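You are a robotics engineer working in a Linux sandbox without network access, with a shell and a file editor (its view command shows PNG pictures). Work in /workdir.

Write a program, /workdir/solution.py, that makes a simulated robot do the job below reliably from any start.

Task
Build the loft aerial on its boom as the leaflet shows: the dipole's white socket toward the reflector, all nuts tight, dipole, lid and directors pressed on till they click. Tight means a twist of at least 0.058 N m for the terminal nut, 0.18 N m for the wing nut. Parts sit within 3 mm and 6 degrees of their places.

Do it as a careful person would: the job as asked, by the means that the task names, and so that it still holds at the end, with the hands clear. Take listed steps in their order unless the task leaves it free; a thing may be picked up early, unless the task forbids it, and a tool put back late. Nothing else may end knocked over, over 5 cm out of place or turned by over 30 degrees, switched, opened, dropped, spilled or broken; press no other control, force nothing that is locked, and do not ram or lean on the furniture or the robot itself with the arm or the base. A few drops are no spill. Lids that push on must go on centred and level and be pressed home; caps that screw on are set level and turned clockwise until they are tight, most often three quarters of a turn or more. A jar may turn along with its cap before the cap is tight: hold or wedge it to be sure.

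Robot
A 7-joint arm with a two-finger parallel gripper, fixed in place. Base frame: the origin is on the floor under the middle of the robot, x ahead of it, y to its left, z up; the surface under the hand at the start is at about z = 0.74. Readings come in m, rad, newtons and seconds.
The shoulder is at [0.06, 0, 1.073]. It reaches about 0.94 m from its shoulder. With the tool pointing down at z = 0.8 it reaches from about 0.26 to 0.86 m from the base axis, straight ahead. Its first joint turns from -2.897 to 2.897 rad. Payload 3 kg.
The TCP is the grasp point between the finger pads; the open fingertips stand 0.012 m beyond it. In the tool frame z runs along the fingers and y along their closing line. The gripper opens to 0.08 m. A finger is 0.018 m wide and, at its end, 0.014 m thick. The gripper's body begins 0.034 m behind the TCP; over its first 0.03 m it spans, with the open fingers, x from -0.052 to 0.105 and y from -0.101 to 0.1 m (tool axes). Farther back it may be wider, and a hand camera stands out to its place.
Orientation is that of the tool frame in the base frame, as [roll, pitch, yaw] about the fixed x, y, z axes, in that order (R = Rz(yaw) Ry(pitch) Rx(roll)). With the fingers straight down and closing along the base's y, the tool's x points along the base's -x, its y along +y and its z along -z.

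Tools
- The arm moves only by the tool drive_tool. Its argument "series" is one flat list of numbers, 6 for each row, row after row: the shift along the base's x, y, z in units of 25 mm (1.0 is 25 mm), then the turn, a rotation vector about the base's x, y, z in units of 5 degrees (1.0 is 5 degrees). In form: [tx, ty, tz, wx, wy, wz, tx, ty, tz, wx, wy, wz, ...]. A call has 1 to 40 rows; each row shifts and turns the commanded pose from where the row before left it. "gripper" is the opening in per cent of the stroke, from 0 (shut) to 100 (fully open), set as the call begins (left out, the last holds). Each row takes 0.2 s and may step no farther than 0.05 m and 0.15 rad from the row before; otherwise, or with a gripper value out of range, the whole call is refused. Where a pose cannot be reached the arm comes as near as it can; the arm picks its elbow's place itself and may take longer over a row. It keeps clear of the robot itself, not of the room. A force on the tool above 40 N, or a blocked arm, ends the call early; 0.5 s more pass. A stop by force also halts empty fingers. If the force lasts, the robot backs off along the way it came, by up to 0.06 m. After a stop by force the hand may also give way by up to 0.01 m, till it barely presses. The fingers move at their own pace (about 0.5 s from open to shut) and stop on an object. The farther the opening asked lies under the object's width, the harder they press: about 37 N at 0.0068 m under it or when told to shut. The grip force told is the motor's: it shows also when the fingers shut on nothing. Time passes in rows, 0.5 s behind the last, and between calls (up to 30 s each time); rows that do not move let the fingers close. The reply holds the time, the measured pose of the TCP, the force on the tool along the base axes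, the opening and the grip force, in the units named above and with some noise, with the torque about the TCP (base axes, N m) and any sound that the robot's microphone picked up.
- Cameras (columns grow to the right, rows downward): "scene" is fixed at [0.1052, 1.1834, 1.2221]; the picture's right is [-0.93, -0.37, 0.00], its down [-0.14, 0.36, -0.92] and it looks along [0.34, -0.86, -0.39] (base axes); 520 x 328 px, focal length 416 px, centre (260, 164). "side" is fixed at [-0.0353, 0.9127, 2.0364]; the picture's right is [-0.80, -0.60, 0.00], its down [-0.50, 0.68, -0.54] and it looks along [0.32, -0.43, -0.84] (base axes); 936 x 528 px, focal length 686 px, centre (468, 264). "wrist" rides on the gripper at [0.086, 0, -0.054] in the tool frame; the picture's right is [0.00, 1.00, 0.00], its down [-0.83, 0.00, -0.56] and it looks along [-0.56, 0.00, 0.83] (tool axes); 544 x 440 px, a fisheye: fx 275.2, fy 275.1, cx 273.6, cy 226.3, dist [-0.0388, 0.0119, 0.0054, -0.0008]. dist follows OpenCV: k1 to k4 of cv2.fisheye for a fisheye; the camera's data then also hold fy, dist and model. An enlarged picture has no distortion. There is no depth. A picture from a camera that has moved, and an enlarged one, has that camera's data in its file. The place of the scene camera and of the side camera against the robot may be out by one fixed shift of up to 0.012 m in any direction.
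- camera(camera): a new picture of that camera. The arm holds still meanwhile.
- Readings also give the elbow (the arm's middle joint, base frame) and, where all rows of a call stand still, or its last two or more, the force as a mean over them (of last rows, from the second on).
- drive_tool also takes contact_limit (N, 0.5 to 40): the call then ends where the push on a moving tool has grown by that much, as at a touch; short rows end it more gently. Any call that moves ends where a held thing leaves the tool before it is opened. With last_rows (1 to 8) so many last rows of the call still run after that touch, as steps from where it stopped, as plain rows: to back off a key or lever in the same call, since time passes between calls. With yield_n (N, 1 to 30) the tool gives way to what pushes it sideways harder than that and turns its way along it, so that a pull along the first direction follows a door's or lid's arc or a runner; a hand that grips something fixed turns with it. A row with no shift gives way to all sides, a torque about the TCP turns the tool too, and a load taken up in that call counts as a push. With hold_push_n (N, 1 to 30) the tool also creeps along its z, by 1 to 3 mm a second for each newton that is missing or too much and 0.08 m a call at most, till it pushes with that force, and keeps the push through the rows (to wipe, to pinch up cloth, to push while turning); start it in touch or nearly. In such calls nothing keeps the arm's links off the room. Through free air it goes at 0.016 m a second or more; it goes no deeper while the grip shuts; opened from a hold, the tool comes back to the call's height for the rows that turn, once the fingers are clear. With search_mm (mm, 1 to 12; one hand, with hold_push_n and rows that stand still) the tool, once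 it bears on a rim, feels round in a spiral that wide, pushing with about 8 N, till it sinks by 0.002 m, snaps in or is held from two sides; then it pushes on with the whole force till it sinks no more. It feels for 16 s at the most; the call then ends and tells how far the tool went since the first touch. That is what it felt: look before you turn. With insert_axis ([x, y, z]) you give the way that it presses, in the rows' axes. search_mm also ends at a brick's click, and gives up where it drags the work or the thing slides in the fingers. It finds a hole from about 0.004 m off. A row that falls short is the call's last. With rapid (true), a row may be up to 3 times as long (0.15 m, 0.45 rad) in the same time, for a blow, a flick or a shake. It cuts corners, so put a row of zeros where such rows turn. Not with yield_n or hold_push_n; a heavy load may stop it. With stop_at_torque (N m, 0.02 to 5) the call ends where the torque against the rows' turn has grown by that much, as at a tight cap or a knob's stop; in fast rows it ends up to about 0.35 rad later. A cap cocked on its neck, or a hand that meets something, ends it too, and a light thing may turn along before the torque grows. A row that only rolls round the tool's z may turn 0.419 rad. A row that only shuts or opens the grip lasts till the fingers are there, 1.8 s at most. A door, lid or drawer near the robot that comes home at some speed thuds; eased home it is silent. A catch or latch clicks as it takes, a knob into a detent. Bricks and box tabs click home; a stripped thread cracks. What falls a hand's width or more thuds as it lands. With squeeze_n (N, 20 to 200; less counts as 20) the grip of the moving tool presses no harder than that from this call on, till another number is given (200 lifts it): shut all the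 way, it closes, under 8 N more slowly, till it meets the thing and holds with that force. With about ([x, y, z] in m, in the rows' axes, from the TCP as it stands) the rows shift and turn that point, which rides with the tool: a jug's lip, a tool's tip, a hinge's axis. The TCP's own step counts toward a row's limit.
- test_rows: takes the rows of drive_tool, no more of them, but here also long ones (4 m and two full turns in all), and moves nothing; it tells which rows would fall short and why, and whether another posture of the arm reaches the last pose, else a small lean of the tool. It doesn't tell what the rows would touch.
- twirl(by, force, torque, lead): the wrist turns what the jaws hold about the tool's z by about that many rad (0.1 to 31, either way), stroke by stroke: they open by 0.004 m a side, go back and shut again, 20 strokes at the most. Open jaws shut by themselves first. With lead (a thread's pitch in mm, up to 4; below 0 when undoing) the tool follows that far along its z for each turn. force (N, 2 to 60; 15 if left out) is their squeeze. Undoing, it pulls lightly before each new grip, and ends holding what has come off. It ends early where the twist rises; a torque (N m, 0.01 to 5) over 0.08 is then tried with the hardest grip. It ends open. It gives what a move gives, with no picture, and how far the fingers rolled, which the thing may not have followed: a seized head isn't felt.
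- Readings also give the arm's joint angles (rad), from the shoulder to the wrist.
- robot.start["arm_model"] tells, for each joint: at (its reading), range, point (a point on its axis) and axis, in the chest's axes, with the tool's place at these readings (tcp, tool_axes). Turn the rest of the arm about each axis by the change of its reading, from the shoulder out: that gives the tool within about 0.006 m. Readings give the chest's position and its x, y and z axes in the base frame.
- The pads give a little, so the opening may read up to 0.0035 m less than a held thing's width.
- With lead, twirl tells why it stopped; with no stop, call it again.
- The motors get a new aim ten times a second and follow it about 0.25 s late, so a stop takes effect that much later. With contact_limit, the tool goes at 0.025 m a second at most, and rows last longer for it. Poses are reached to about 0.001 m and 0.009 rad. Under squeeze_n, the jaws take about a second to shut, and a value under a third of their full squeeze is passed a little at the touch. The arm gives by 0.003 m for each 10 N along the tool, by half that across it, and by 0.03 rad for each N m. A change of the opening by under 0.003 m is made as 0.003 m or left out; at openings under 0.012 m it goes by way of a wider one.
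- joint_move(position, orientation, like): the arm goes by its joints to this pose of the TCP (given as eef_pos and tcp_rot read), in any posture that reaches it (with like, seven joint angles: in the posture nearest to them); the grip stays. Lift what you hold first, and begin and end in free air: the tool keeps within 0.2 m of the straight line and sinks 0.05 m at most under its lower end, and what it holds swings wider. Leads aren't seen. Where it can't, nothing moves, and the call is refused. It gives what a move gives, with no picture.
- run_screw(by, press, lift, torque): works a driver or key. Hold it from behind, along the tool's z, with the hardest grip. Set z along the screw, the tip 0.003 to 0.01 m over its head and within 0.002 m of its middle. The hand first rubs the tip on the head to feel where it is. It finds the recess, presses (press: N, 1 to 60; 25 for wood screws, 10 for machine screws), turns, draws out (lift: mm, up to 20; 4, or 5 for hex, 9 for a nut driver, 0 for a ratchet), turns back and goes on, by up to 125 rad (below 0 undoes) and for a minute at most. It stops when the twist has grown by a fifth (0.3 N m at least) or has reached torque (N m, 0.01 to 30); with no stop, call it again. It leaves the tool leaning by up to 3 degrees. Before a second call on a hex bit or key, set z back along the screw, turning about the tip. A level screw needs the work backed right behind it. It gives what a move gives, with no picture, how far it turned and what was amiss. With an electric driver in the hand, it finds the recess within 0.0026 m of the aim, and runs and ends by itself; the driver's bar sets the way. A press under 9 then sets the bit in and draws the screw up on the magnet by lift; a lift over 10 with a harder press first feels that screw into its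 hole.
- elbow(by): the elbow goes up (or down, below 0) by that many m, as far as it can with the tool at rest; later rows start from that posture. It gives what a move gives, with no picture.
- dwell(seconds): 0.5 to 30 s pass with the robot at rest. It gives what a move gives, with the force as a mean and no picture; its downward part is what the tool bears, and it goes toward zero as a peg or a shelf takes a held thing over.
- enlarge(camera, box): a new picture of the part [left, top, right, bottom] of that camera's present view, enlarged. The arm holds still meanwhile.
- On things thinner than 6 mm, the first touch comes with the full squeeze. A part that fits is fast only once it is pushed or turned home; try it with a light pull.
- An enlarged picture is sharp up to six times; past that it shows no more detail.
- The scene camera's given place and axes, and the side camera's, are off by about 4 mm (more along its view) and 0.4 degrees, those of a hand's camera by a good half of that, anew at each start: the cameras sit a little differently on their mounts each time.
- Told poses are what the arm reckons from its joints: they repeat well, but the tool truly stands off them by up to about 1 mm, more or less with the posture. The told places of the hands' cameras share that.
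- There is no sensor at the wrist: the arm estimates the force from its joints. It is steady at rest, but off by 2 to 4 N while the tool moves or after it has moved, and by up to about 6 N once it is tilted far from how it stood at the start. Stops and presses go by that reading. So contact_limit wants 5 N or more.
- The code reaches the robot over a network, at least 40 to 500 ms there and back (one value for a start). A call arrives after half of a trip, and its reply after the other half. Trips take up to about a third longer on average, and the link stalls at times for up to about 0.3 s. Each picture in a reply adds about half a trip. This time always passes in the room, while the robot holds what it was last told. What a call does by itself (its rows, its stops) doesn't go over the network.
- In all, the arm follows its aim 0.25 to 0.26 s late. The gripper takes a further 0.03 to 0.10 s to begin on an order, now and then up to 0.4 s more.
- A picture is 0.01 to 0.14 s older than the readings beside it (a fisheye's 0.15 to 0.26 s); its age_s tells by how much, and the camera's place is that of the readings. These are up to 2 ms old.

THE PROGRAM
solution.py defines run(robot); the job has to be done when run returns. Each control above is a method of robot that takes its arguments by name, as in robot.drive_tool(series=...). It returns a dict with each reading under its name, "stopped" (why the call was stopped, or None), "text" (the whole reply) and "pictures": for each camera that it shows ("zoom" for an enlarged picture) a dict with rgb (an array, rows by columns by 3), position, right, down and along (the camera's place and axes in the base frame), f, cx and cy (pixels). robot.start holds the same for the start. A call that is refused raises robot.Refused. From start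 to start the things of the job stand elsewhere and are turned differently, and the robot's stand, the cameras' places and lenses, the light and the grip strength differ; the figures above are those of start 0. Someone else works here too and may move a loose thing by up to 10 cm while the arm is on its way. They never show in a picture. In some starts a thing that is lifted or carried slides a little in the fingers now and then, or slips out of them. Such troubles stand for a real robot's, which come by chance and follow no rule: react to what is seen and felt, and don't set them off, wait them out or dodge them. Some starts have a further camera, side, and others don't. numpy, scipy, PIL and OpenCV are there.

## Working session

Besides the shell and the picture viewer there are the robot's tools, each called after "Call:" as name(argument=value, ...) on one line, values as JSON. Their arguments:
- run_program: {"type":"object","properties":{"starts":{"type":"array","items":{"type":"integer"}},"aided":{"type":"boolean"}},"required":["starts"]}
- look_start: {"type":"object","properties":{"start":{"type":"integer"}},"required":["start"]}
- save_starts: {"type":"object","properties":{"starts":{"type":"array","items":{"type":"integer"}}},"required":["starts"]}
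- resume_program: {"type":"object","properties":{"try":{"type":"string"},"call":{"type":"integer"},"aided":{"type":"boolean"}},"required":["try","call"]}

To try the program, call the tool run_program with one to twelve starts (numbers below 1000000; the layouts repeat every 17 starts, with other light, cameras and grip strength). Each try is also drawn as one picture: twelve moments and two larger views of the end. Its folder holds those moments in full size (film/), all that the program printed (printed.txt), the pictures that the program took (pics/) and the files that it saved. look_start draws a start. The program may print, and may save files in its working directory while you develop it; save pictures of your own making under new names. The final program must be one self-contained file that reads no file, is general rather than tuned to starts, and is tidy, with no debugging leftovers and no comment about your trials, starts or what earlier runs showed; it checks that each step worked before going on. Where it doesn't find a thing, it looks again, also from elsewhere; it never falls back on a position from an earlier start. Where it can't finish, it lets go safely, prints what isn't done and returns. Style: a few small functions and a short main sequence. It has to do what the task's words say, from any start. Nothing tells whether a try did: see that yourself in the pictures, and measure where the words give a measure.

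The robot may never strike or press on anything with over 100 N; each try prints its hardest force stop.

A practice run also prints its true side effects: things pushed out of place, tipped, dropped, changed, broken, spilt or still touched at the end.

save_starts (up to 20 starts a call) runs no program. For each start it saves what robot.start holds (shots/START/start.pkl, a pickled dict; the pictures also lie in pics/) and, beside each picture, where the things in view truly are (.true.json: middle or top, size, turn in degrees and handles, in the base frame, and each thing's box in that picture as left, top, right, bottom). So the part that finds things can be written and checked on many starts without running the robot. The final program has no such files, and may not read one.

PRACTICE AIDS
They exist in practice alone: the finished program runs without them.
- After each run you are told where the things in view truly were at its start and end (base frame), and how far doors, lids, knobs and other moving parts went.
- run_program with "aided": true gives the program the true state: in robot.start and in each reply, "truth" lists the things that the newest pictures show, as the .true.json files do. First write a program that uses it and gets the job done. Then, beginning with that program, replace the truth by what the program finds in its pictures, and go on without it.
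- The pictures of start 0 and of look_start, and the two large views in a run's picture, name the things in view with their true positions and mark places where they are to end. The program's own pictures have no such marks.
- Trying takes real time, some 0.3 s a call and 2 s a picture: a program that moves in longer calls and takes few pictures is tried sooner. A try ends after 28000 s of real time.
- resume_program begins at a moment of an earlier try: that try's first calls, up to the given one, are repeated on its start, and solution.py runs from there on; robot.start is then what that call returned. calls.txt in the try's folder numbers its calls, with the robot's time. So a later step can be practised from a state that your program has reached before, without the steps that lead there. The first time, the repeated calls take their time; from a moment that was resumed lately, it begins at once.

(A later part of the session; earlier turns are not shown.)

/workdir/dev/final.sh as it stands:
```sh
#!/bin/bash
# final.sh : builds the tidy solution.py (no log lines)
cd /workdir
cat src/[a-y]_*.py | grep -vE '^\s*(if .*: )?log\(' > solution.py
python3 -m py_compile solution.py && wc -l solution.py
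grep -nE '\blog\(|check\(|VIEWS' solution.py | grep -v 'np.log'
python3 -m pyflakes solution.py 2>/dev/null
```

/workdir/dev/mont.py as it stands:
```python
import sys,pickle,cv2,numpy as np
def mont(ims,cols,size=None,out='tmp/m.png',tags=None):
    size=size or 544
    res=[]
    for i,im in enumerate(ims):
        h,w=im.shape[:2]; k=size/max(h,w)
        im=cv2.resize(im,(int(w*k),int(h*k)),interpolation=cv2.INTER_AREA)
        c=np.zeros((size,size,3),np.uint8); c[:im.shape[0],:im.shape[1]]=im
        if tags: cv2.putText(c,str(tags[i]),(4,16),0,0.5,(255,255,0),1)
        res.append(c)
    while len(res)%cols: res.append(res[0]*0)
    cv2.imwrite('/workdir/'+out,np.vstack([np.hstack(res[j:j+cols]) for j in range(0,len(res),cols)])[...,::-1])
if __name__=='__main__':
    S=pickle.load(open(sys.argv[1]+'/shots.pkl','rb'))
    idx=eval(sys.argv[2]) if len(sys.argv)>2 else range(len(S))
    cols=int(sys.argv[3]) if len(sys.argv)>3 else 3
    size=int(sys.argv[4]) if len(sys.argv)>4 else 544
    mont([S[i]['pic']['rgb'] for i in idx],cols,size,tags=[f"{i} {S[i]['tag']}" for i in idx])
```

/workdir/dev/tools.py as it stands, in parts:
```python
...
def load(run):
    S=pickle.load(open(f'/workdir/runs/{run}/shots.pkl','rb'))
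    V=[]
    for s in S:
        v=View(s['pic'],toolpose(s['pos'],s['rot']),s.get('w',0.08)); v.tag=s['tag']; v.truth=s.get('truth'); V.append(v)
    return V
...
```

```bash
cd /workdir && bash dev/final.sh; awk 'length>120{print FILENAME": "FNR": "length}' solution.py; cat > dev/lint.py <<'EOF'
import ast,builtins,collections
src=open('/workdir/solution.py').read(); t=ast.parse(src)
loads=collections.Counter(n.id for n in ast.walk(t) if isinstance(n,ast.Name) and isinstance(n.ctx,ast.Load))
attrs=collections.Counter(n.attr for n in ast.walk(t) if isinstance(n,ast.Attribute) and isinstance(n.ctx,ast.Load))
stores={n.id for n in ast.walk(t) if isinstance(n,ast.Name) and isinstance(n.ctx,ast.Store)}
defs={n.name for n in ast.walk(t) if isinstance(n,(ast.FunctionDef,ast.ClassDef))}
args={a.arg for n in ast.walk(t) if isinstance(n,ast.arguments) for a in n.args+n.kwonlyargs+[x for x in (n.vararg,n.kwarg) if x]}
imps={(a.asname or a.name) for n in ast.walk(t) if isinstance(n,(ast.Import,ast.ImportFrom)) for a in n.names}
exc={n.name for n in ast.walk(t) if isinstance(n,ast.ExceptHandler) and n.name}
print('undefined',[k for k in loads if k not in stores|defs|args|imps|exc and not hasattr(builtins,k)])
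print('unused',[k for k in defs|stores|imps if not loads[k] and not attrs[k] and not k.startswith('_')])
print('attrs never read',{n.attr for n in ast.walk(t) if isinstance(n,ast.Attribute) and isinstance(n.ctx,ast.Store) and not attrs[n.attr]})
EOF
python dev/lint.py; cp solution.py tmp/final_054.py; rm -rf tmp/src_054; cp -r src tmp/src_054
```

```text
2128 solution.py
undefined []
unused []
attrs never read set()
```

Call:
run_program(starts=[310,311,312,313,314,315,316,317,318,319,320,321])

```text
start 310: the program ran to its end; ended at 2509 s after 1019 calls; force stops 0; side effects: none; picture: runs/054_start310/film.png
truly, at the start (base frame, m): matching board middle [0.407, 0.51, 0.747], turned -69.0 degrees; reflector screen middle [-0.04, 0.802, 0.785], turned 144.0 degrees; long director middle [0.596, 0.267, 0.754], turned 69.0 degrees; long director middle [0.471, 0.132, 0.75], turned -135.0 degrees; medium director middle [0.315, 0.267, 0.75], turned 37.0 degrees; medium director middle [0.567, 0.174, 0.75], turned 50.0 degrees; short director middle [0.43, 0.328, 0.754], turned 77.0 degrees; short director middle [0.677, 0.495, 0.75], turned -153.0 degrees; short director middle [0.351, 0.544, 0.75], turned 132.0 degrees; folded dipole middle [0.267, 0.691, 0.758], turned -125.0 degrees; terminal nut middle [0.202, 0.382, 0.747], turned -176.0 degrees; terminal nut middle [0.25, 0.527, 0.747], turned 94.0 degrees; junction lid middle [0.282, 0.411, 0.755], turned -154.0 degrees; wing nut middle [0.021, 0.587, 0.747], turned -161.0 degrees
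truly, at the end (base frame, m): matching board middle [0.202, 0.605, 0.843], turned -45.0 degrees; reflector screen middle [0.134, 0.672, 0.825], turned -45.0 degrees; long director middle [0.244, 0.562, 0.823], turned 135.0 degrees; long director middle [0.279, 0.527, 0.823], turned 135.0 degrees; medium director middle [0.314, 0.492, 0.823], turned 135.0 degrees; medium director middle [0.35, 0.456, 0.823], turned 135.0 degrees; short director middle [0.385, 0.421, 0.823], turned -45.0 degrees; short director middle [0.421, 0.386, 0.823], turned -45.0 degrees; short director middle [0.456, 0.35, 0.823], turned 135.0 degrees; folded dipole middle [0.196, 0.61, 0.826], turned -45.0 degrees; terminal nut middle [0.215, 0.618, 0.847], turned -99.0 degrees; terminal nut middle [0.188, 0.591, 0.847], turned -86.0 degrees; junction lid middle [0.201, 0.605, 0.847], turned -45.0 degrees; wing nut middle [0.145, 0.661, 0.832], turned 84.0 degrees
The aerial is built.

start 311: the program ran to its end; ended at 2150 s after 971 calls; force stops 0; side effects: none; picture: runs/054_start311/film.png
truly, at the start (base frame, m): matching board middle [0.33, 0.56, 0.747], turned -15.0 degrees; reflector screen middle [-0.025, 0.671, 0.785], turned 47.0 degrees; long director middle [0.571, 0.116, 0.75], turned 55.0 degrees; long director middle [0.746, 0.324, 0.75], turned 178.0 degrees; medium director middle [0.485, 0.066, 0.754], turned 51.0 degrees; medium director middle [0.621, 0.247, 0.754], turned 29.0 degrees; short director middle [0.468, 0.24, 0.75], turned -44.0 degrees; short director middle [0.622, 0.413, 0.75], turned -26.0 degrees; short director middle [0.367, 0.304, 0.75], turned -74.0 degrees; folded dipole middle [0.173, 0.778, 0.758], turned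 -61.0 degrees; terminal nut middle [0.258, 0.338, 0.747], turned 103.0 degrees; terminal nut middle [0.372, 0.464, 0.747], turned -131.0 degrees; junction lid middle [0.315, 0.424, 0.755], turned -125.0 degrees; wing nut middle [0.108, 0.539, 0.747], turned 69.0 degrees; aerial leaflet middle [0.505, 0.674, 0.873], turned -45.0 degrees
truly, at the end (base frame, m): matching board middle [0.237, 0.571, 0.843], turned 135.0 degrees; reflector screen middle [0.169, 0.636, 0.825], turned -45.0 degrees; long director middle [0.279, 0.527, 0.823], turned -45.0 degrees; long director middle [0.314, 0.492, 0.823], turned -46.0 degrees; medium director middle [0.385, 0.421, 0.823], turned 135.0 degrees; medium director middle [0.35, 0.456, 0.823], turned -45.0 degrees; short director middle [0.421, 0.386, 0.823], turned -45.0 degrees; short director middle [0.491, 0.315, 0.823], turned 135.0 degrees; short director middle [0.456, 0.35, 0.824], turned 134.0 degrees; folded dipole middle [0.232, 0.574, 0.826], turned -45.0 degrees; terminal nut middle [0.25, 0.583, 0.847], turned 113.0 degrees; terminal nut middle [0.223, 0.556, 0.847], turned 160.0 degrees; junction lid middle [0.237, 0.569, 0.847], turned 135.0 degrees; wing nut middle [0.18, 0.626, 0.832], turned 88.0 degrees; aerial leaflet middle [0.505, 0.674, 0.873], turned -45.0 degrees
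Starting again: the grip on the wing nut missed.
The aerial is built.

start 312: the program ran to its end; ended at 2167 s after 997 calls; force stops 1, the hardest at 40 N; side effects: none; picture: runs/054_start312/film.png
truly, at the start (base frame, m): matching board middle [0.415, 0.031, 0.747], turned -98.0 degrees; reflector screen middle [0.648, 0.53, 0.785], turned -98.0 degrees; long director middle [0.649, 0.047, 0.75], turned 31.0 degrees; long director middle [0.628, -0.316, 0.75], turned 1.0 degrees; medium director middle [0.399, -0.368, 0.75], turned 178.0 degrees; medium director middle [0.516, -0.321, 0.75], turned -3.0 degrees; short director middle [0.459, -0.331, 0.754], turned -2.0 degrees; short director middle [0.783, -0.221, 0.75], turned -124.0 degrees; short director middle [0.407, -0.175, 0.75], turned 176.0 degrees; folded dipole middle [0.644, 0.267, 0.758], turned 27.0 degrees; terminal nut middle [0.48, -0.125, 0.747], turned 120.0 degrees; terminal nut middle [0.651, -0.127, 0.747], turned -93.0 degrees; junction lid middle [0.429, 0.13, 0.755], turned 138.0 degrees; wing nut middle [0.474, 0.382, 0.747], turned 58.0 degrees
truly, at the end (base frame, m): matching board middle [0.571, 0.185, 0.843], turned -90.0 degrees; reflector screen middle [0.57, 0.279, 0.825], turned -90.0 degrees; long director middle [0.57, 0.125, 0.823], turned 90.0 degrees; long director middle [0.57, 0.075, 0.823], turned 90.0 degrees; medium director middle [0.57, -0.025, 0.823], turned 90.0 degrees; medium director middle [0.57, 0.025, 0.823], turned 90.0 degrees; short director middle [0.57, -0.075, 0.823], turned 90.0 degrees; short director middle [0.57, -0.125, 0.823], turned -90.0 degrees; short director middle [0.57, -0.175, 0.823], turned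 -90.0 degrees; folded dipole middle [0.57, 0.192, 0.826], turned -90.0 degrees; terminal nut middle [0.589, 0.185, 0.847], turned -127.0 degrees; terminal nut middle [0.551, 0.185, 0.847], turned 152.0 degrees; junction lid middle [0.57, 0.185, 0.847], turned 90.0 degrees; wing nut middle [0.57, 0.265, 0.832], turned -153.0 degrees
The aerial is built.

start 313: the program ran to its end; ended at 2661 s after 1125 calls; force stops 0; side effects: none; picture: runs/054_start313/film.png
truly, at the start (base frame, m): matching board middle [0.442, 0.209, 0.747], turned -156.0 degrees; reflector screen middle [0.271, 0.706, 0.785], turned -21.0 degrees; long director middle [0.556, 0.015, 0.75], turned -140.0 degrees; long director middle [0.664, 0.224, 0.75], turned -131.0 degrees; medium director middle [0.593, -0.105, 0.75], turned 41.0 degrees; medium director middle [0.755, 0.004, 0.75], turned 33.0 degrees; short director middle [0.71, -0.053, 0.75], turned -144.0 degrees; short director middle [0.813, 0.035, 0.75], turned 46.0 degrees; short director middle [0.541, 0.174, 0.75], turned -39.0 degrees; folded dipole middle [0.268, 0.481, 0.758], turned 130.0 degrees; terminal nut middle [0.821, 0.157, 0.747], turned 109.0 degrees; terminal nut middle [0.581, 0.316, 0.747], turned -81.0 degrees; junction lid middle [0.463, 0.325, 0.755], turned -85.0 degrees; wing nut middle [0.449, 0.041, 0.747], turned 159.0 degrees
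truly, at the end (base frame, m): matching board middle [0.379, 0.357, 0.843], turned -45.0 degrees; reflector screen middle [0.312, 0.424, 0.825], turned -45.0 degrees; long director middle [0.421, 0.315, 0.823], turned -45.0 degrees; long director middle [0.456, 0.279, 0.823], turned -45.0 degrees; medium director middle [0.527, 0.209, 0.823], turned 135.0 degrees; medium director middle [0.491, 0.244, 0.823], turned 135.0 degrees; short director middle [0.597, 0.138, 0.823], turned 135.0 degrees; short director middle [0.633, 0.103, 0.823], turned 135.0 degrees; short director middle [0.562, 0.173, 0.823], turned 135.0 degrees; folded dipole middle [0.373, 0.362, 0.826], turned -45.0 degrees; terminal nut middle [0.365, 0.344, 0.847], turned 130.0 degrees; terminal nut middle [0.392, 0.371, 0.847], turned -73.0 degrees; junction lid middle [0.378, 0.357, 0.847], turned 135.0 degrees; wing nut middle [0.322, 0.414, 0.832], turned -98.0 degrees; aerial leaflet middle [0.711, 0.422, 0.873], turned -45.0 degrees
The aerial is built.

start 314: the program ran to its end; ended at 2217 s after 1046 calls; force stops 0; side effects: none; picture: runs/054_start314/film.png
truly, at the start (base frame, m): matching board middle [0.324, 0.602, 0.747], turned 74.0 degrees; reflector screen middle [-0.022, 0.831, 0.785], turned 154.0 degrees; long director middle [0.614, 0.141, 0.75], turned 165.0 degrees; long director middle [0.824, 0.354, 0.75], turned 115.0 degrees; medium director middle [0.456, 0.088, 0.75], turned 54.0 degrees; medium director middle [0.256, 0.446, 0.75], turned 9.0 degrees; short director middle [0.514, 0.221, 0.75], turned 139.0 degrees; short director middle [0.554, 0.384, 0.75], turned 151.0 degrees; short director middle [0.36, 0.283, 0.75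], turned -155.0 degrees; folded dipole middle [0.051, 0.724, 0.758], turned 141.0 degrees; terminal nut middle [0.085, 0.506, 0.747], turned -14.0 degrees; terminal nut middle [0.488, 0.264, 0.747], turned 113.0 degrees; junction lid middle [0.214, 0.713, 0.755], turned 43.0 degrees; wing nut middle [0.094, 0.583, 0.747], turned -84.0 degrees
truly, at the end (base frame, m): matching board middle [0.238, 0.57, 0.843], turned 135.0 degrees; reflector screen middle [0.171, 0.635, 0.825], turned -45.0 degrees; long director middle [0.315, 0.491, 0.823], turned 135.0 degrees; long director middle [0.279, 0.527, 0.823], turned -45.0 degrees; medium director middle [0.385, 0.421, 0.823], turned 135.0 degrees; medium director middle [0.35, 0.456, 0.823], turned 135.0 degrees; short director middle [0.421, 0.385, 0.823], turned 135.0 degrees; short director middle [0.456, 0.35, 0.823], turned -46.0 degrees; short director middle [0.491, 0.315, 0.823], turned 135.0 degrees; folded dipole middle [0.232, 0.574, 0.826], turned -45.0 degrees; terminal nut middle [0.223, 0.556, 0.847], turned -158.0 degrees; terminal nut middle [0.25, 0.583, 0.847], turned 24.0 degrees; junction lid middle [0.237, 0.569, 0.847], turned 135.0 degrees; wing nut middle [0.18, 0.626, 0.832], turned 83.0 degrees; aerial leaflet middle [0.55, 0.681, 0.873], turned -39.0 degrees
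The aerial is built.

start 315: the program ran to its end; ended at 2213 s after 1034 calls; force stops 0; side effects: none; picture: runs/054_start315/film.png
truly, at the start (base frame, m): matching board middle [0.592, 0.094, 0.747], turned -68.0 degrees; reflector screen middle [0.474, 0.564, 0.785], turned -90.0 degrees; long director middle [0.516, -0.318, 0.75], turned -151.0 degrees; long director middle [0.657, -0.25, 0.75], turned -9.0 degrees; medium director middle [0.407, -0.268, 0.754], turned 6.0 degrees; medium director middle [0.592, -0.117, 0.75], turned -86.0 degrees; short director middle [0.59, -0.012, 0.75], turned 150.0 degrees; short director middle [0.608, -0.224, 0.754], turned 1.0 degrees; short director middle [0.409, -0.102, 0.75], turned -29.0 degrees; folded dipole middle [0.582, 0.383, 0.758], turned -161.0 degrees; terminal nut middle [0.442, 0.3, 0.747], turned 23.0 degrees; terminal nut middle [0.337, -0.079, 0.747], turned 84.0 degrees; junction lid middle [0.451, 0.097, 0.755], turned -108.0 degrees; wing nut middle [0.349, 0.25, 0.747], turned -9.0 degrees; aerial leaflet middle [0.784, 0.082, 0.873], turned -91.0 degrees
truly, at the end (base frame, m): matching board middle [0.52, 0.235, 0.843], turned -90.0 degrees; reflector screen middle [0.52, 0.328, 0.825], turned -90.0 degrees; long director middle [0.52, 0.125, 0.823], turned -90.0 degrees; long director middle [0.52, 0.175, 0.823], turned -90.0 degrees; medium director middle [0.52, 0.075, 0.823], turned 90.0 degrees; medium director middle [0.52, 0.025, 0.823], turned -91.0 degrees; short director middle [0.52, -0.125, 0.823], turned 90.0 degrees; short director middle [0.52, -0.075, 0.823], turned -90.0 degrees; short director middle [0.52, -0.025, 0.823], turned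 -91.0 degrees; folded dipole middle [0.52, 0.242, 0.826], turned -90.0 degrees; terminal nut middle [0.501, 0.235, 0.847], turned 156.0 degrees; terminal nut middle [0.539, 0.235, 0.847], turned 146.0 degrees; junction lid middle [0.52, 0.235, 0.847], turned 90.0 degrees; wing nut middle [0.52, 0.315, 0.832], turned -143.0 degrees; aerial leaflet middle [0.785, 0.082, 0.873], turned -91.0 degrees
Starting again: a move fell short (stopped in row 4: the held thing left the tool).
The aerial is built.

start 316: the program ran to its end; ended at 2197 s after 975 calls; force stops 1, the hardest at 40 N; side effects: none; picture: runs/054_start316/film.png
truly, at the start (base frame, m): matching board middle [0.398, 0.57, 0.747], turned -17.0 degrees; reflector screen middle [-0.06, 0.82, 0.785], turned 115.0 degrees; long director middle [0.505, 0.169, 0.754], turned 25.0 degrees; long director middle [0.753, 0.382, 0.75], turned 149.0 degrees; medium director middle [0.452, 0.026, 0.75], turned -123.0 degrees; medium director middle [0.499, 0.281, 0.754], turned 46.0 degrees; short director middle [0.451, 0.464, 0.75], turned -40.0 degrees; short director middle [0.592, 0.265, 0.754], turned 43.0 degrees; short director middle [0.278, 0.253, 0.75], turned 102.0 degrees; folded dipole middle [0.052, 0.691, 0.758], turned 122.0 degrees; terminal nut middle [0.332, 0.145, 0.747], turned 129.0 degrees; terminal nut middle [0.291, 0.39, 0.747], turned 115.0 degrees; junction lid middle [0.266, 0.604, 0.755], turned 129.0 degrees; wing nut middle [0.249, 0.438, 0.747], turned 111.0 degrees; aerial leaflet middle [0.51, 0.684, 0.873], turned -43.0 degrees
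truly, at the end (base frame, m): matching board middle [0.167, 0.57, 0.843], turned 134.0 degrees; reflector screen middle [0.1, 0.636, 0.825], turned -45.0 degrees; long director middle [0.209, 0.527, 0.823], turned -45.0 degrees; long director middle [0.244, 0.491, 0.823], turned -45.0 degrees; medium director middle [0.315, 0.421, 0.823], turned -45.0 degrees; medium director middle [0.279, 0.456, 0.823], turned 134.0 degrees; short director middle [0.421, 0.315, 0.823], turned -46.0 degrees; short director middle [0.35, 0.385, 0.823], turned -45.0 degrees; short director middle [0.385, 0.35, 0.823], turned 135.0 degrees; folded dipole middle [0.161, 0.574, 0.826], turned -45.0 degrees; terminal nut middle [0.153, 0.556, 0.847], turned -170.0 degrees; terminal nut middle [0.18, 0.583, 0.847], turned -115.0 degrees; junction lid middle [0.166, 0.569, 0.847], turned 135.0 degrees; wing nut middle [0.11, 0.626, 0.832], turned -83.0 degrees; aerial leaflet middle [0.51, 0.684, 0.873], turned -43.0 degrees
Starting again: the reflector is not where it was.
The aerial is built.

start 317: the program ran to its end; ended at 2957 s after 1142 calls; force stops 1, the hardest at 40 N; side effects: none; picture: runs/054_start317/film.png
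truly, at the start (base frame, m): matching board middle [0.382, -0.485, 0.747], turned 139.0 degrees; reflector screen middle [0.361, 0.279, 0.785], turned -134.0 degrees; long director middle [0.477, -0.572, 0.754], turned 4.0 degrees; long director middle [0.662, -0.618, 0.75], turned -93.0 degrees; medium director middle [0.302, -0.52, 0.754], turned -5.0 degrees; medium director middle [0.531, -0.506, 0.75], turned 180.0 degrees; short director middle [0.387, -0.625, 0.75], turned -140.0 degrees; short director middle [0.363, -0.303, 0.75], turned -66.0 degrees; short director middle [0.647, -0.4, 0.75], turned 118.0 degrees; folded dipole middle [0.495, -0.089, 0.758], turned 164.0 degrees; terminal nut middle [0.515, -0.259, 0.747], turned 132.0 degrees; terminal nut middle [0.402, -0.409, 0.747], turned -128.0 degrees; junction lid middle [0.604, -0.256, 0.755], turned -10.0 degrees; wing nut middle [0.335, 0.013, 0.747], turned -111.0 degrees; aerial leaflet middle [0.77, -0.106, 0.873], turned -96.0 degrees
truly, at the end (base frame, m): matching board middle [0.469, -0.065, 0.843], turned 90.0 degrees; reflector screen middle [0.47, 0.028, 0.825], turned -90.0 degrees; long director middle [0.47, -0.125, 0.823], turned -90.0 degrees; long director middle [0.47, -0.175, 0.823], turned 90.0 degrees; medium director middle [0.47, -0.225, 0.823], turned 90.0 degrees; medium director middle [0.47, -0.275, 0.823], turned -90.0 degrees; short director middle [0.47, -0.325, 0.823], turned -90.0 degrees; short director middle [0.47, -0.375, 0.823], turned -90.0 degrees; short director middle [0.47, -0.425, 0.823], turned 90.0 degrees; folded dipole middle [0.47, -0.058, 0.826], turned -90.0 degrees; terminal nut middle [0.451, -0.065, 0.847], turned 147.0 degrees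; junction lid middle [0.47, -0.065, 0.847], turned 90.0 degrees; wing nut middle [0.47, 0.015, 0.832], turned 43.0 degrees
Starting again: the wing nut has shifted in the fingers.
Starting again: the wing nut has shifted in the fingers.
Starting again: the dipole did not come up with the hand.
Starting again: a move fell short (stopped in row 1: the held thing left the tool).
The aerial is built.

start 318: the program ran to its end; ended at 2409 s after 1028 calls; force stops 0; side effects: none; picture: runs/054_start318/film.png
truly, at the start (base frame, m): matching board middle [0.463, 0.367, 0.747], turned -83.0 degrees; reflector screen middle [0.132, 0.756, 0.785], turned 149.0 degrees; long director middle [0.559, -0.089, 0.75], turned -136.0 degrees; long director middle [0.787, 0.226, 0.75], turned -13.0 degrees; medium director middle [0.593, 0.105, 0.75], turned -135.0 degrees; medium director middle [0.655, 0.117, 0.754], turned 51.0 degrees; short director middle [0.589, 0.322, 0.75], turned -82.0 degrees; short director middle [0.714, 0.137, 0.75], turned -140.0 degrees; short director middle [0.5, 0.08, 0.754], turned 36.0 degrees; folded dipole middle [0.165, 0.598, 0.758], turned -44.0 degrees; terminal nut middle [0.466, 0.039, 0.747], turned 59.0 degrees; terminal nut middle [0.393, 0.204, 0.747], turned -77.0 degrees; junction lid middle [0.182, 0.337, 0.755], turned 20.0 degrees; wing nut middle [0.319, 0.386, 0.747], turned -31.0 degrees
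truly, at the end (base frame, m): matching board middle [0.308, 0.428, 0.843], turned -45.0 degrees; reflector screen middle [0.241, 0.494, 0.825], turned -45.0 degrees; long director middle [0.35, 0.385, 0.823], turned 135.0 degrees; long director middle [0.385, 0.35, 0.823], turned 135.0 degrees; medium director middle [0.456, 0.279, 0.823], turned -46.0 degrees; medium director middle [0.421, 0.315, 0.823], turned -45.0 degrees; short director middle [0.562, 0.173, 0.823], turned -45.0 degrees; short director middle [0.527, 0.209, 0.823], turned -45.0 degrees; short director middle [0.491, 0.244, 0.823], turned -46.0 degrees; folded dipole middle [0.303, 0.433, 0.826], turned -46.0 degrees; terminal nut middle [0.294, 0.415, 0.847], turned 148.0 degrees; terminal nut middle [0.321, 0.441, 0.847], turned -58.0 degrees; junction lid middle [0.308, 0.428, 0.847], turned 134.0 degrees; wing nut middle [0.251, 0.484, 0.832], turned 64.0 degrees
The aerial is built.

start 319: the program ran to its end; ended at 2910 s after 1194 calls; force stops 0; side effects: none; picture: runs/054_start319/film.png
truly, at the start (base frame, m): matching board middle [0.64, 0.139, 0.747], turned -116.0 degrees; reflector screen middle [0.721, 0.631, 0.785], turned 112.0 degrees; long director middle [0.656, 0.012, 0.75], turned 34.0 degrees; long director middle [0.891, -0.323, 0.75], turned 162.0 degrees; medium director middle [0.553, -0.255, 0.75], turned -176.0 degrees; medium director middle [0.786, -0.307, 0.75], turned -157.0 degrees; short director middle [0.605, -0.19, 0.754], turned 0.0 degrees; short director middle [0.781, 0.118, 0.75], turned -158.0 degrees; short director middle [0.721, -0.12, 0.75], turned -106.0 degrees; folded dipole middle [0.715, 0.447, 0.758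], turned 81.0 degrees; terminal nut middle [0.818, 0.244, 0.747], turned -174.0 degrees; terminal nut middle [0.674, -0.234, 0.747], turned -171.0 degrees; junction lid middle [0.611, 0.252, 0.755], turned 147.0 degrees; wing nut middle [0.536, 0.28, 0.747], turned -10.0 degrees
truly, at the end (base frame, m): matching board middle [0.721, 0.285, 0.843], turned 90.0 degrees; reflector screen middle [0.72, 0.378, 0.825], turned -90.0 degrees; long director middle [0.72, 0.225, 0.823], turned 90.0 degrees; long director middle [0.72, 0.175, 0.823], turned -91.0 degrees; medium director middle [0.72, 0.125, 0.823], turned 90.0 degrees; medium director middle [0.72, 0.075, 0.823], turned 90.0 degrees; short director middle [0.72, -0.025, 0.823], turned -90.0 degrees; short director middle [0.72, 0.025, 0.823], turned -90.0 degrees; short director middle [0.72, -0.075, 0.823], turned 90.0 degrees; folded dipole middle [0.72, 0.292, 0.826], turned -90.0 degrees; terminal nut middle [0.701, 0.285, 0.847], turned -140.0 degrees; junction lid middle [0.72, 0.285, 0.847], turned 90.0 degrees; wing nut middle [0.72, 0.365, 0.832], turned -136.0 degrees; aerial leaflet middle [0.997, 0.045, 0.873], turned -101.0 degrees
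The aerial is built.

start 320: the program ran to its end; ended at 2439 s after 1082 calls; force stops 0; side effects: none; picture: runs/054_start320/film.png
truly, at the start (base frame, m): matching board middle [0.236, 0.313, 0.747], turned 111.0 degrees; reflector screen middle [0.097, 0.819, 0.785], turned 140.0 degrees; long director middle [0.541, 0.189, 0.75], turned -170.0 degrees; long director middle [0.737, 0.386, 0.75], turned -82.0 degrees; medium director middle [0.478, 0.088, 0.75], turned 55.0 degrees; medium director middle [0.517, 0.356, 0.75], turned 40.0 degrees; short director middle [0.381, 0.29, 0.75], turned -145.0 degrees; short director middle [0.632, 0.238, 0.75], turned -130.0 degrees; short director middle [0.631, 0.435, 0.75], turned -50.0 degrees; folded dipole middle [0.39, 0.605, 0.758], turned 52.0 degrees; terminal nut middle [0.312, 0.359, 0.747], turned -59.0 degrees; terminal nut middle [0.368, 0.227, 0.747], turned -41.0 degrees; junction lid middle [0.188, 0.438, 0.755], turned -132.0 degrees; wing nut middle [0.296, 0.469, 0.747], turned 89.0 degrees
truly, at the end (base frame, m): matching board middle [0.238, 0.57, 0.843], turned 135.0 degrees; reflector screen middle [0.171, 0.635, 0.825], turned -45.0 degrees; long director middle [0.279, 0.527, 0.823], turned -45.0 degrees; long director middle [0.315, 0.491, 0.823], turned -46.0 degrees; medium director middle [0.385, 0.421, 0.823], turned 135.0 degrees; medium director middle [0.35, 0.456, 0.823], turned -45.0 degrees; short director middle [0.456, 0.35, 0.823], turned -45.0 degrees; short director middle [0.421, 0.385, 0.823], turned 135.0 degrees; short director middle [0.491, 0.315, 0.823], turned -45.0 degrees; folded dipole middle [0.232, 0.574, 0.826],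 turned -45.0 degrees; terminal nut middle [0.25, 0.583, 0.847], turned 8.0 degrees; terminal nut middle [0.223, 0.556, 0.847], turned -171.0 degrees; junction lid middle [0.237, 0.569, 0.847], turned -45.0 degrees; wing nut middle [0.18, 0.626, 0.832], turned 93.0 degrees; aerial leaflet middle [0.543, 0.724, 0.873], turned -41.0 degrees
Starting again: a move fell short (stopped in row 5: the held thing left the tool).
The aerial is built.

start 321: the program ran to its end; ended at 2421 s after 1115 calls; force stops 0; side effects: none; picture: runs/054_start321/film.png
truly, at the start (base frame, m): matching board middle [0.66, 0.248, 0.747], turned -177.0 degrees; reflector screen middle [0.496, 0.706, 0.785], turned -79.0 degrees; long director middle [0.541, -0.131, 0.754], turned -5.0 degrees; long director middle [0.879, -0.109, 0.75], turned -159.0 degrees; medium director middle [0.408, -0.118, 0.75], turned 11.0 degrees; medium director middle [0.749, -0.192, 0.75], turned -147.0 degrees; short director middle [0.481, -0.087, 0.75], turned 175.0 degrees; short director middle [0.734, -0.024, 0.754], turned -1.0 degrees; short director middle [0.645, 0.06, 0.75], turned 127.0 degrees; folded dipole middle [0.667, 0.49, 0.758], turned 147.0 degrees; terminal nut middle [0.492, 0.035, 0.747], turned 96.0 degrees; terminal nut middle [0.598, -0.109, 0.747], turned 160.0 degrees; junction lid middle [0.527, 0.178, 0.755], turned 22.0 degrees; wing nut middle [0.437, 0.398, 0.747], turned -22.0 degrees
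truly, at the end (base frame, m): matching board middle [0.571, 0.385, 0.843], turned 90.0 degrees; reflector screen middle [0.57, 0.478, 0.825], turned -90.0 degrees; long director middle [0.57, 0.275, 0.823], turned -90.0 degrees; long director middle [0.57, 0.325, 0.823], turned 90.0 degrees; medium director middle [0.57, 0.225, 0.823], turned 90.0 degrees; medium director middle [0.57, 0.175, 0.823], turned 90.0 degrees; short director middle [0.57, 0.125, 0.823], turned 90.0 degrees; short director middle [0.57, 0.025, 0.823], turned -90.0 degrees; short director middle [0.57, 0.075, 0.823], turned 90.0 degrees; folded dipole middle [0.57, 0.392, 0.826], turned -90.0 degrees; terminal nut middle [0.551, 0.385, 0.847], turned -7.0 degrees; junction lid middle [0.57, 0.385, 0.847], turned 90.0 degrees; wing nut middle [0.57, 0.465, 0.832], turned -128.0 degrees
Starting again: the wing nut is not where it was.
Starting again: a move fell short (stopped in row 7: the held thing left the tool).
Starting again: the blue director touched down early.
Starting again: a move fell short (stopped in row 23: the held thing left the tool).
The aerial is built.
```

```bash
cd /workdir; ls runs/054_start317 runs/054_start317/film; ls runs/054_start317/pics | wc -l; grep -n -m3 -E "twirl" runs/054_start317/calls.txt | cut -c1-300; grep -n -E "stop_at_torque" runs/054_start317/calls.txt | tail -3 | cut -c1-300; cat dev/sheet.py
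```

```text
runs/054_start317:
calls.txt
film
film.png
pics
printed.txt
solution.py

runs/054_start317/film:
00_0s.png
01_54s.png
02_146s.png
03_238s.png
04_394s.png
05_625s.png
06_957s.png
07_1196s.png
08_1479s.png
09_1935s.png
10_2513s.png
11_2957s.png
260
622:622 1556.0 s twirl
623:623 1624.3 s twirl
624:624 1646.7 s twirl
import sys,glob,cv2,os
sys.path.insert(0,'/workdir/dev')
from mont import mont
fs=sorted(glob.glob(f'/workdir/runs/{sys.argv[1]}/pics/*_zoom.png'),key=lambda f:int(os.path.basename(f).split('_')[0]))
idx=[i for i in eval(sys.argv[2]) if -len(fs)<=i<len(fs)]
print(len(fs),'pictures')
mont([cv2.imread(fs[i])[...,::-1] for i in idx],int(sys.argv[3]),int(sys.argv[4]),tags=[f"{i%len(fs)} c{os.path.basename(fs[i]).split('_')[0]}" for i in idx])
```

View /workdir/runs/054_start317/film.png

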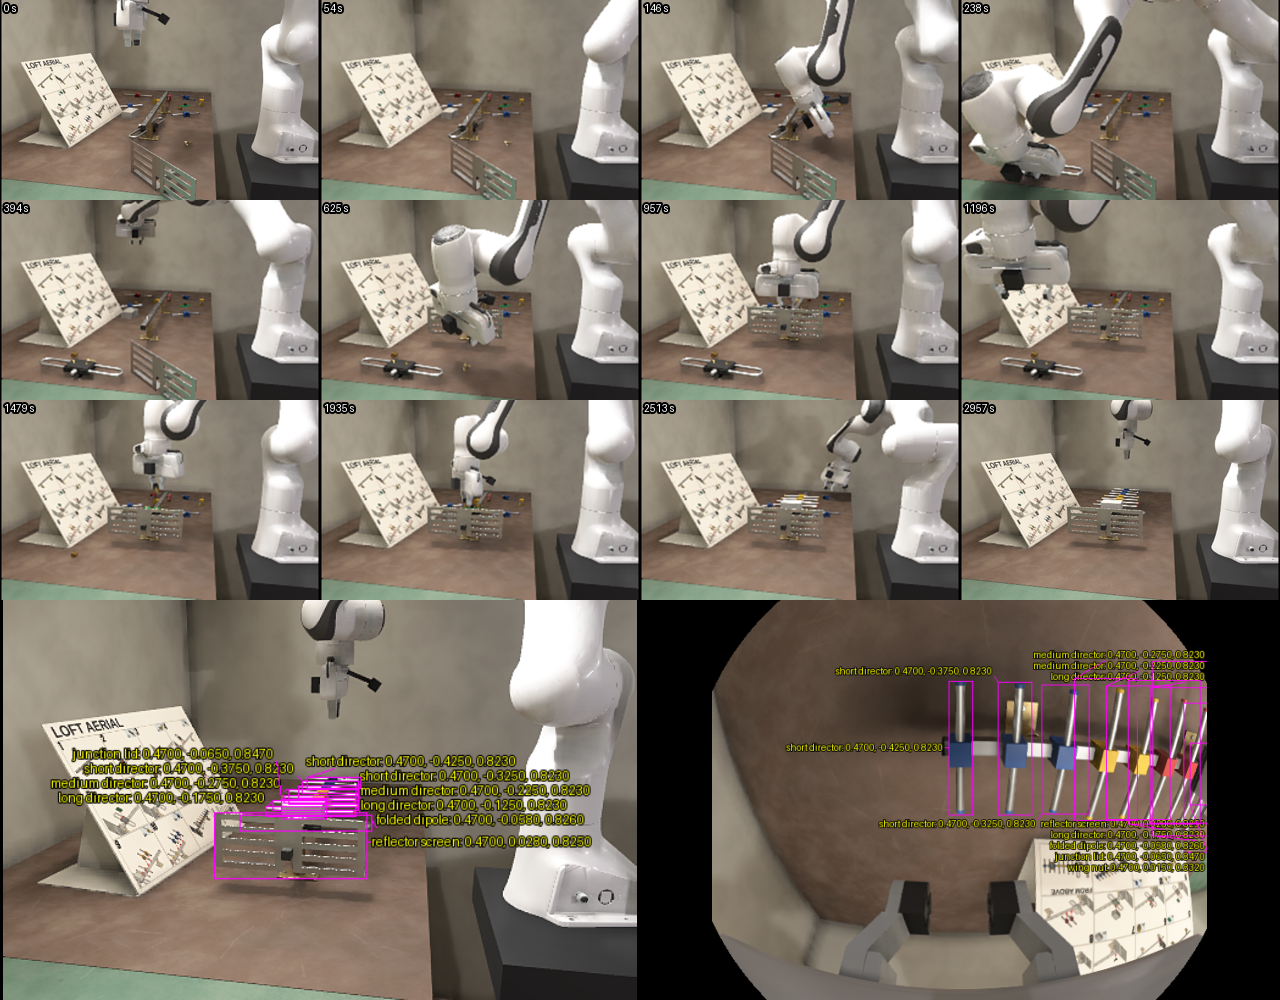

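```bash
cd /workdir && cat > dev/nuts.py <<'EOF'
import sys,glob,cv2,os
sys.path.insert(0,'/workdir/dev')
from mont import mont
ims,tags=[],[]
for d in sorted(glob.glob(f'/workdir/runs/{sys.argv[1]}_start*')):
    calls=[l.split() for l in open(d+'/calls.txt') if l[0].isdigit()]
    tw=[(int(c[0]),float(c[1])) for c in calls if 'twirl' in c]
    fs=sorted(glob.glob(d+'/pics/*_zoom.png'),key=lambda f:int(os.path.basename(f).split('_')[0]))
    f=next(f for f in fs if int(os.path.basename(f).split('_')[0])>tw[-1][0])
    ims.append(cv2.imread(f)[...,::-1]); tags.append(d[-3:]+' '+os.path.basename(f)[:4])
    print(d[-3:],[n for n,_ in tw])
mont(ims,4,330,tags=tags)
EOF
python dev/nuts.py 054; head -5 runs/054_start317/calls.txt; ls runs/054_start317/pics | sed -n 1,6p
```

```text
310 [461, 462, 463, 464, 465, 513, 514, 515, 516, 517]
311 [513, 514, 515, 516, 517, 568, 569, 570, 571]
312 [454, 455, 456, 457, 509, 510, 511, 512]
313 [563, 564, 565, 566, 567, 640, 641, 642, 643, 644, 645, 646]
314 [456, 457, 458, 459, 514, 515, 516, 517]
315 [587, 588, 589, 590, 620, 621, 622, 623, 624]
316 [482, 483, 484, 485, 562, 563, 564, 565, 566]
317 [622, 623, 624, 625, 626, 673, 674, 675, 676]
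318 [465, 466, 467, 468, 552, 553, 554, 555]
319 [734, 735, 736, 737, 738, 812, 813, 814, 815, 816]
320 [503, 504, 505, 506, 603, 604, 605, 606, 607]
321 [526, 527, 528, 529, 606, 607, 608, 609]
1 2.8 s joint_move
2 4.3 s dwell
3 4.9 s enlarge
4 10.8 s joint_move
5 12.4 s dwell
000_scene.json
000_scene.png
000_side.json
000_side.png
000_wrist.json
000_wrist.png
```

View /workdir/tmp/m.png

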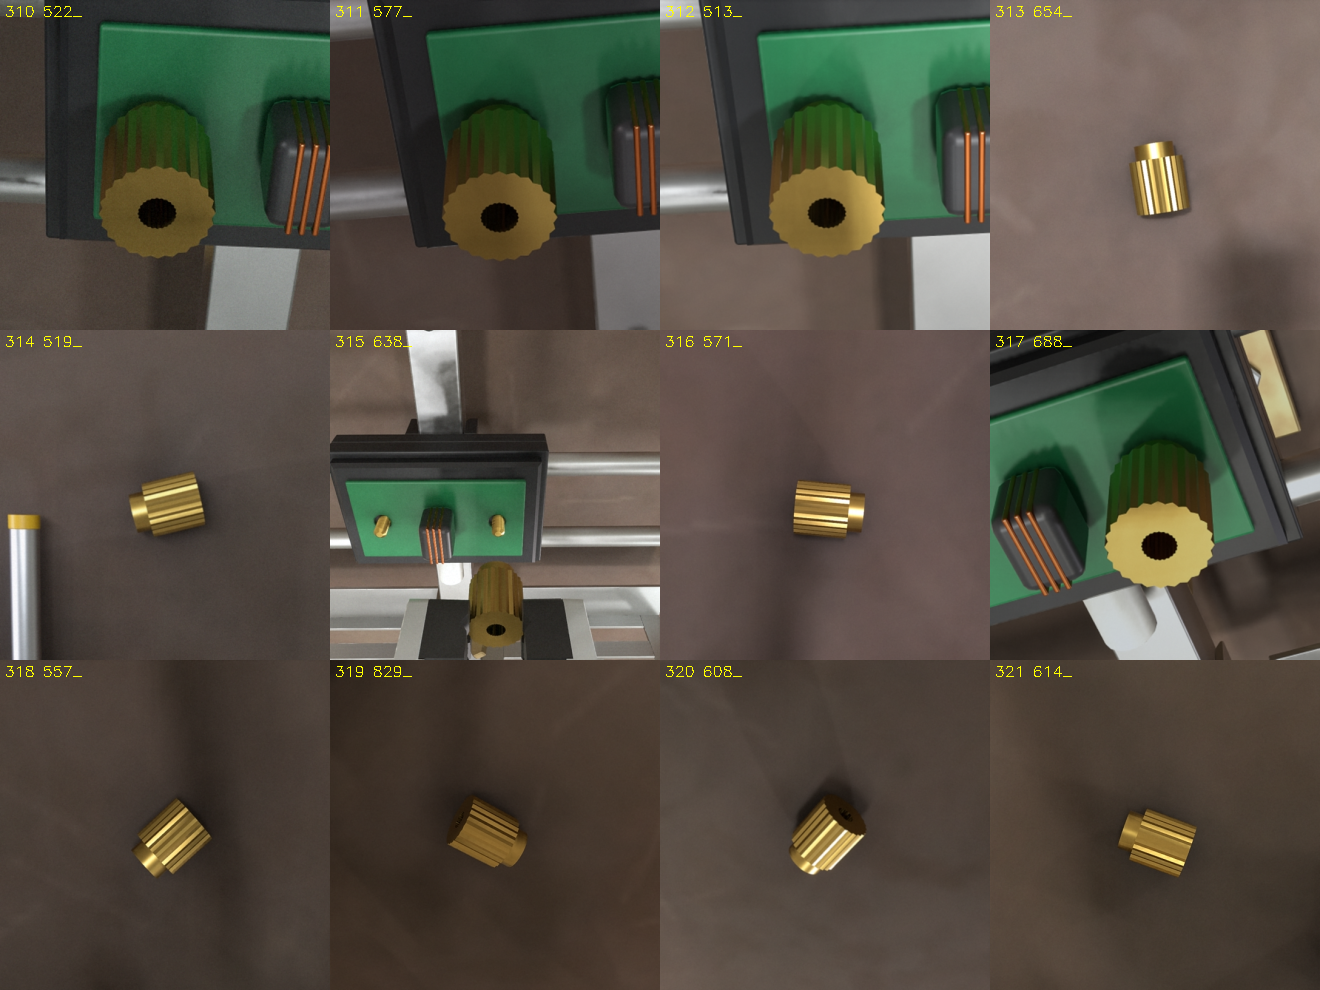

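```bash
cd /workdir && cat > dev/nuts.py <<'EOF'
import sys,glob,cv2,os,numpy as np
sys.path.insert(0,'/workdir/dev')
from mont import mont
ims,tags=[],[]
for d in sorted(glob.glob(f'/workdir/runs/{sys.argv[1]}_start*')):
    calls=[l.split() for l in open(d+'/calls.txt') if l[0].isdigit()]
    last=max(int(c[0]) for c in calls if 'twirl' in c)
    k=sum('enlarge' in c and int(c[0])<last for c in calls)
    fs=sorted(glob.glob(d+'/pics/*_zoom.png'),key=lambda f:int(os.path.basename(f).split('_')[0]))
    assert len(fs)==sum('enlarge' in c for c in calls)
    def green(f):
        b,g,r=cv2.imread(f).astype(int).transpose(2,0,1); return ((g>r*1.4+8)&(g>b*1.15)).mean()
    i=max(i for i in range(k,min(k+16,len(fs))) if green(fs[i])>0.004)
    ims.append(cv2.imread(fs[i])[...,::-1]); tags.append(f'{d[-3:]} +{i-k}')
mont(ims,4,330,tags=tags)
EOF
python dev/nuts.py 054
```

```text
(no output)
```

View /workdir/tmp/m.png

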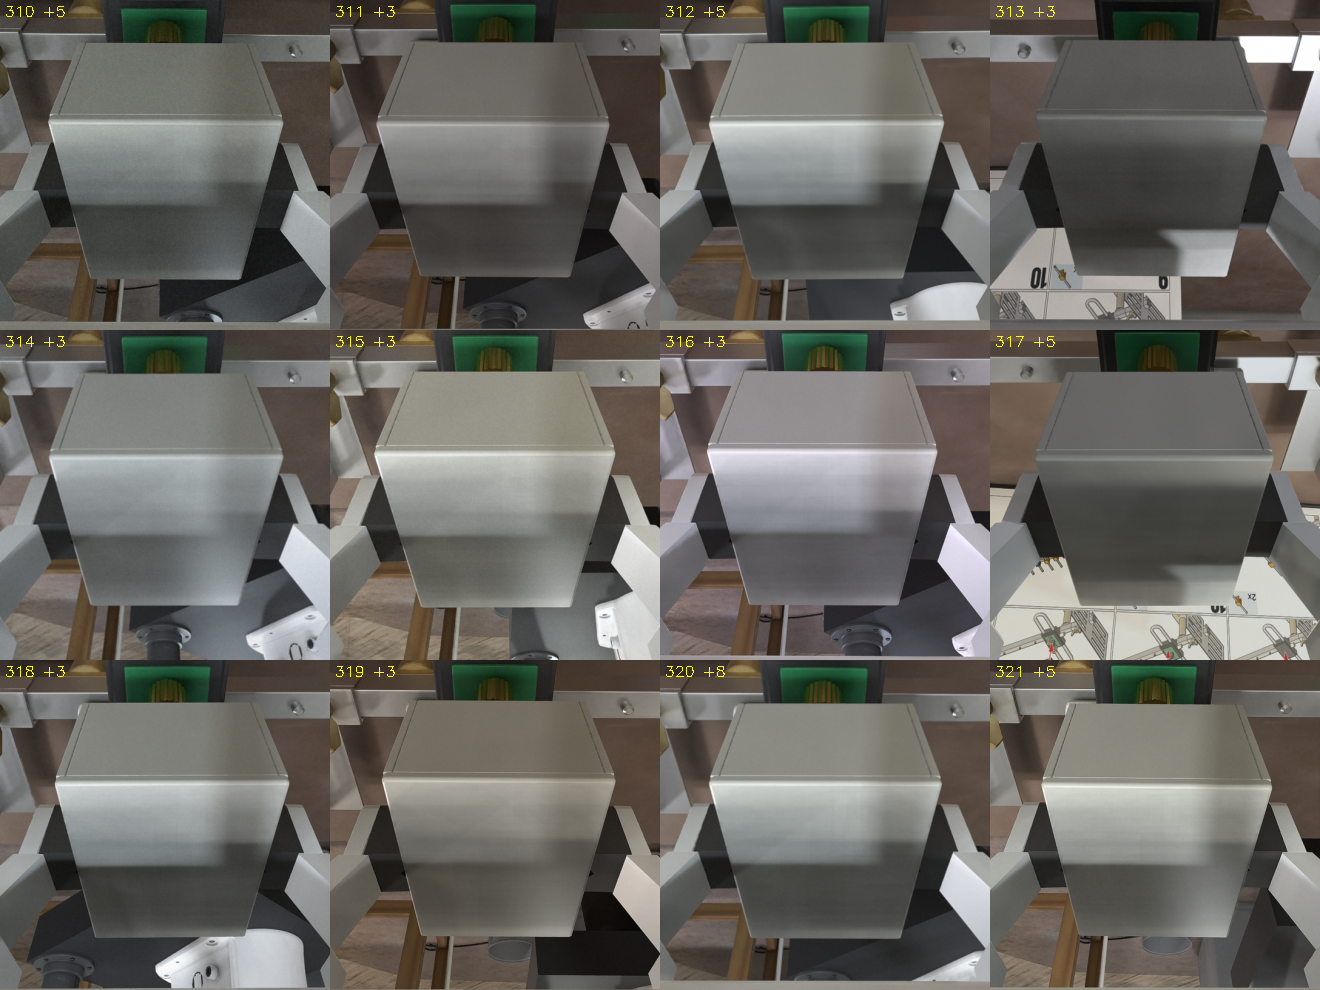

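```bash
cd /workdir && python - <<'EOF'
import sys,glob,cv2,os,json,numpy as np
sys.path.insert(0,'/workdir/dev')
from mont import mont
ims,tags=[],[]
for s in (317,319,321):
    d=f'/workdir/runs/054_start{s}'
    calls=[l.split() for l in open(d+'/calls.txt') if l[0].isdigit()]
    tw=[int(c[0]) for c in calls if 'twirl' in c]
    ends=[n for n in tw if n+1 not in tw]
    fs=sorted(glob.glob(d+'/pics/*_zoom.png'),key=lambda f:int(os.path.basename(f).split('_')[0]))
    for j,last in enumerate(ends):
        k=sum('enlarge' in c and int(c[0])<last for c in calls)
        for i in (k-1,k):
            ims.append(cv2.imread(fs[i])[...,::-1]); tags.append(f'{s} nut{j+1} '+('before' if i<k else 'after'))
        J=json.load(open(fs[k].replace('.png','.json'))); p,a=np.array(J['position']),np.array(J['along'])
        print(s,j+1,'camera axis meets z=0.847 at',(p+a*(0.847-p[2])/a[2]).round(3))
mont(ims,4,330,tags=tags)
EOF
```

```text
317 1 camera axis meets z=0.847 at [ 0.449 -0.072  0.847]
317 2 camera axis meets z=0.847 at [ 0.484 -0.069  0.847]
319 1 camera axis meets z=0.847 at [0.698 0.28  0.847]
319 2 camera axis meets z=0.847 at [0.737 0.288 0.847]
321 1 camera axis meets z=0.847 at [0.549 0.392 0.847]
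321 2 camera axis meets z=0.847 at [0.584 0.391 0.847]
```

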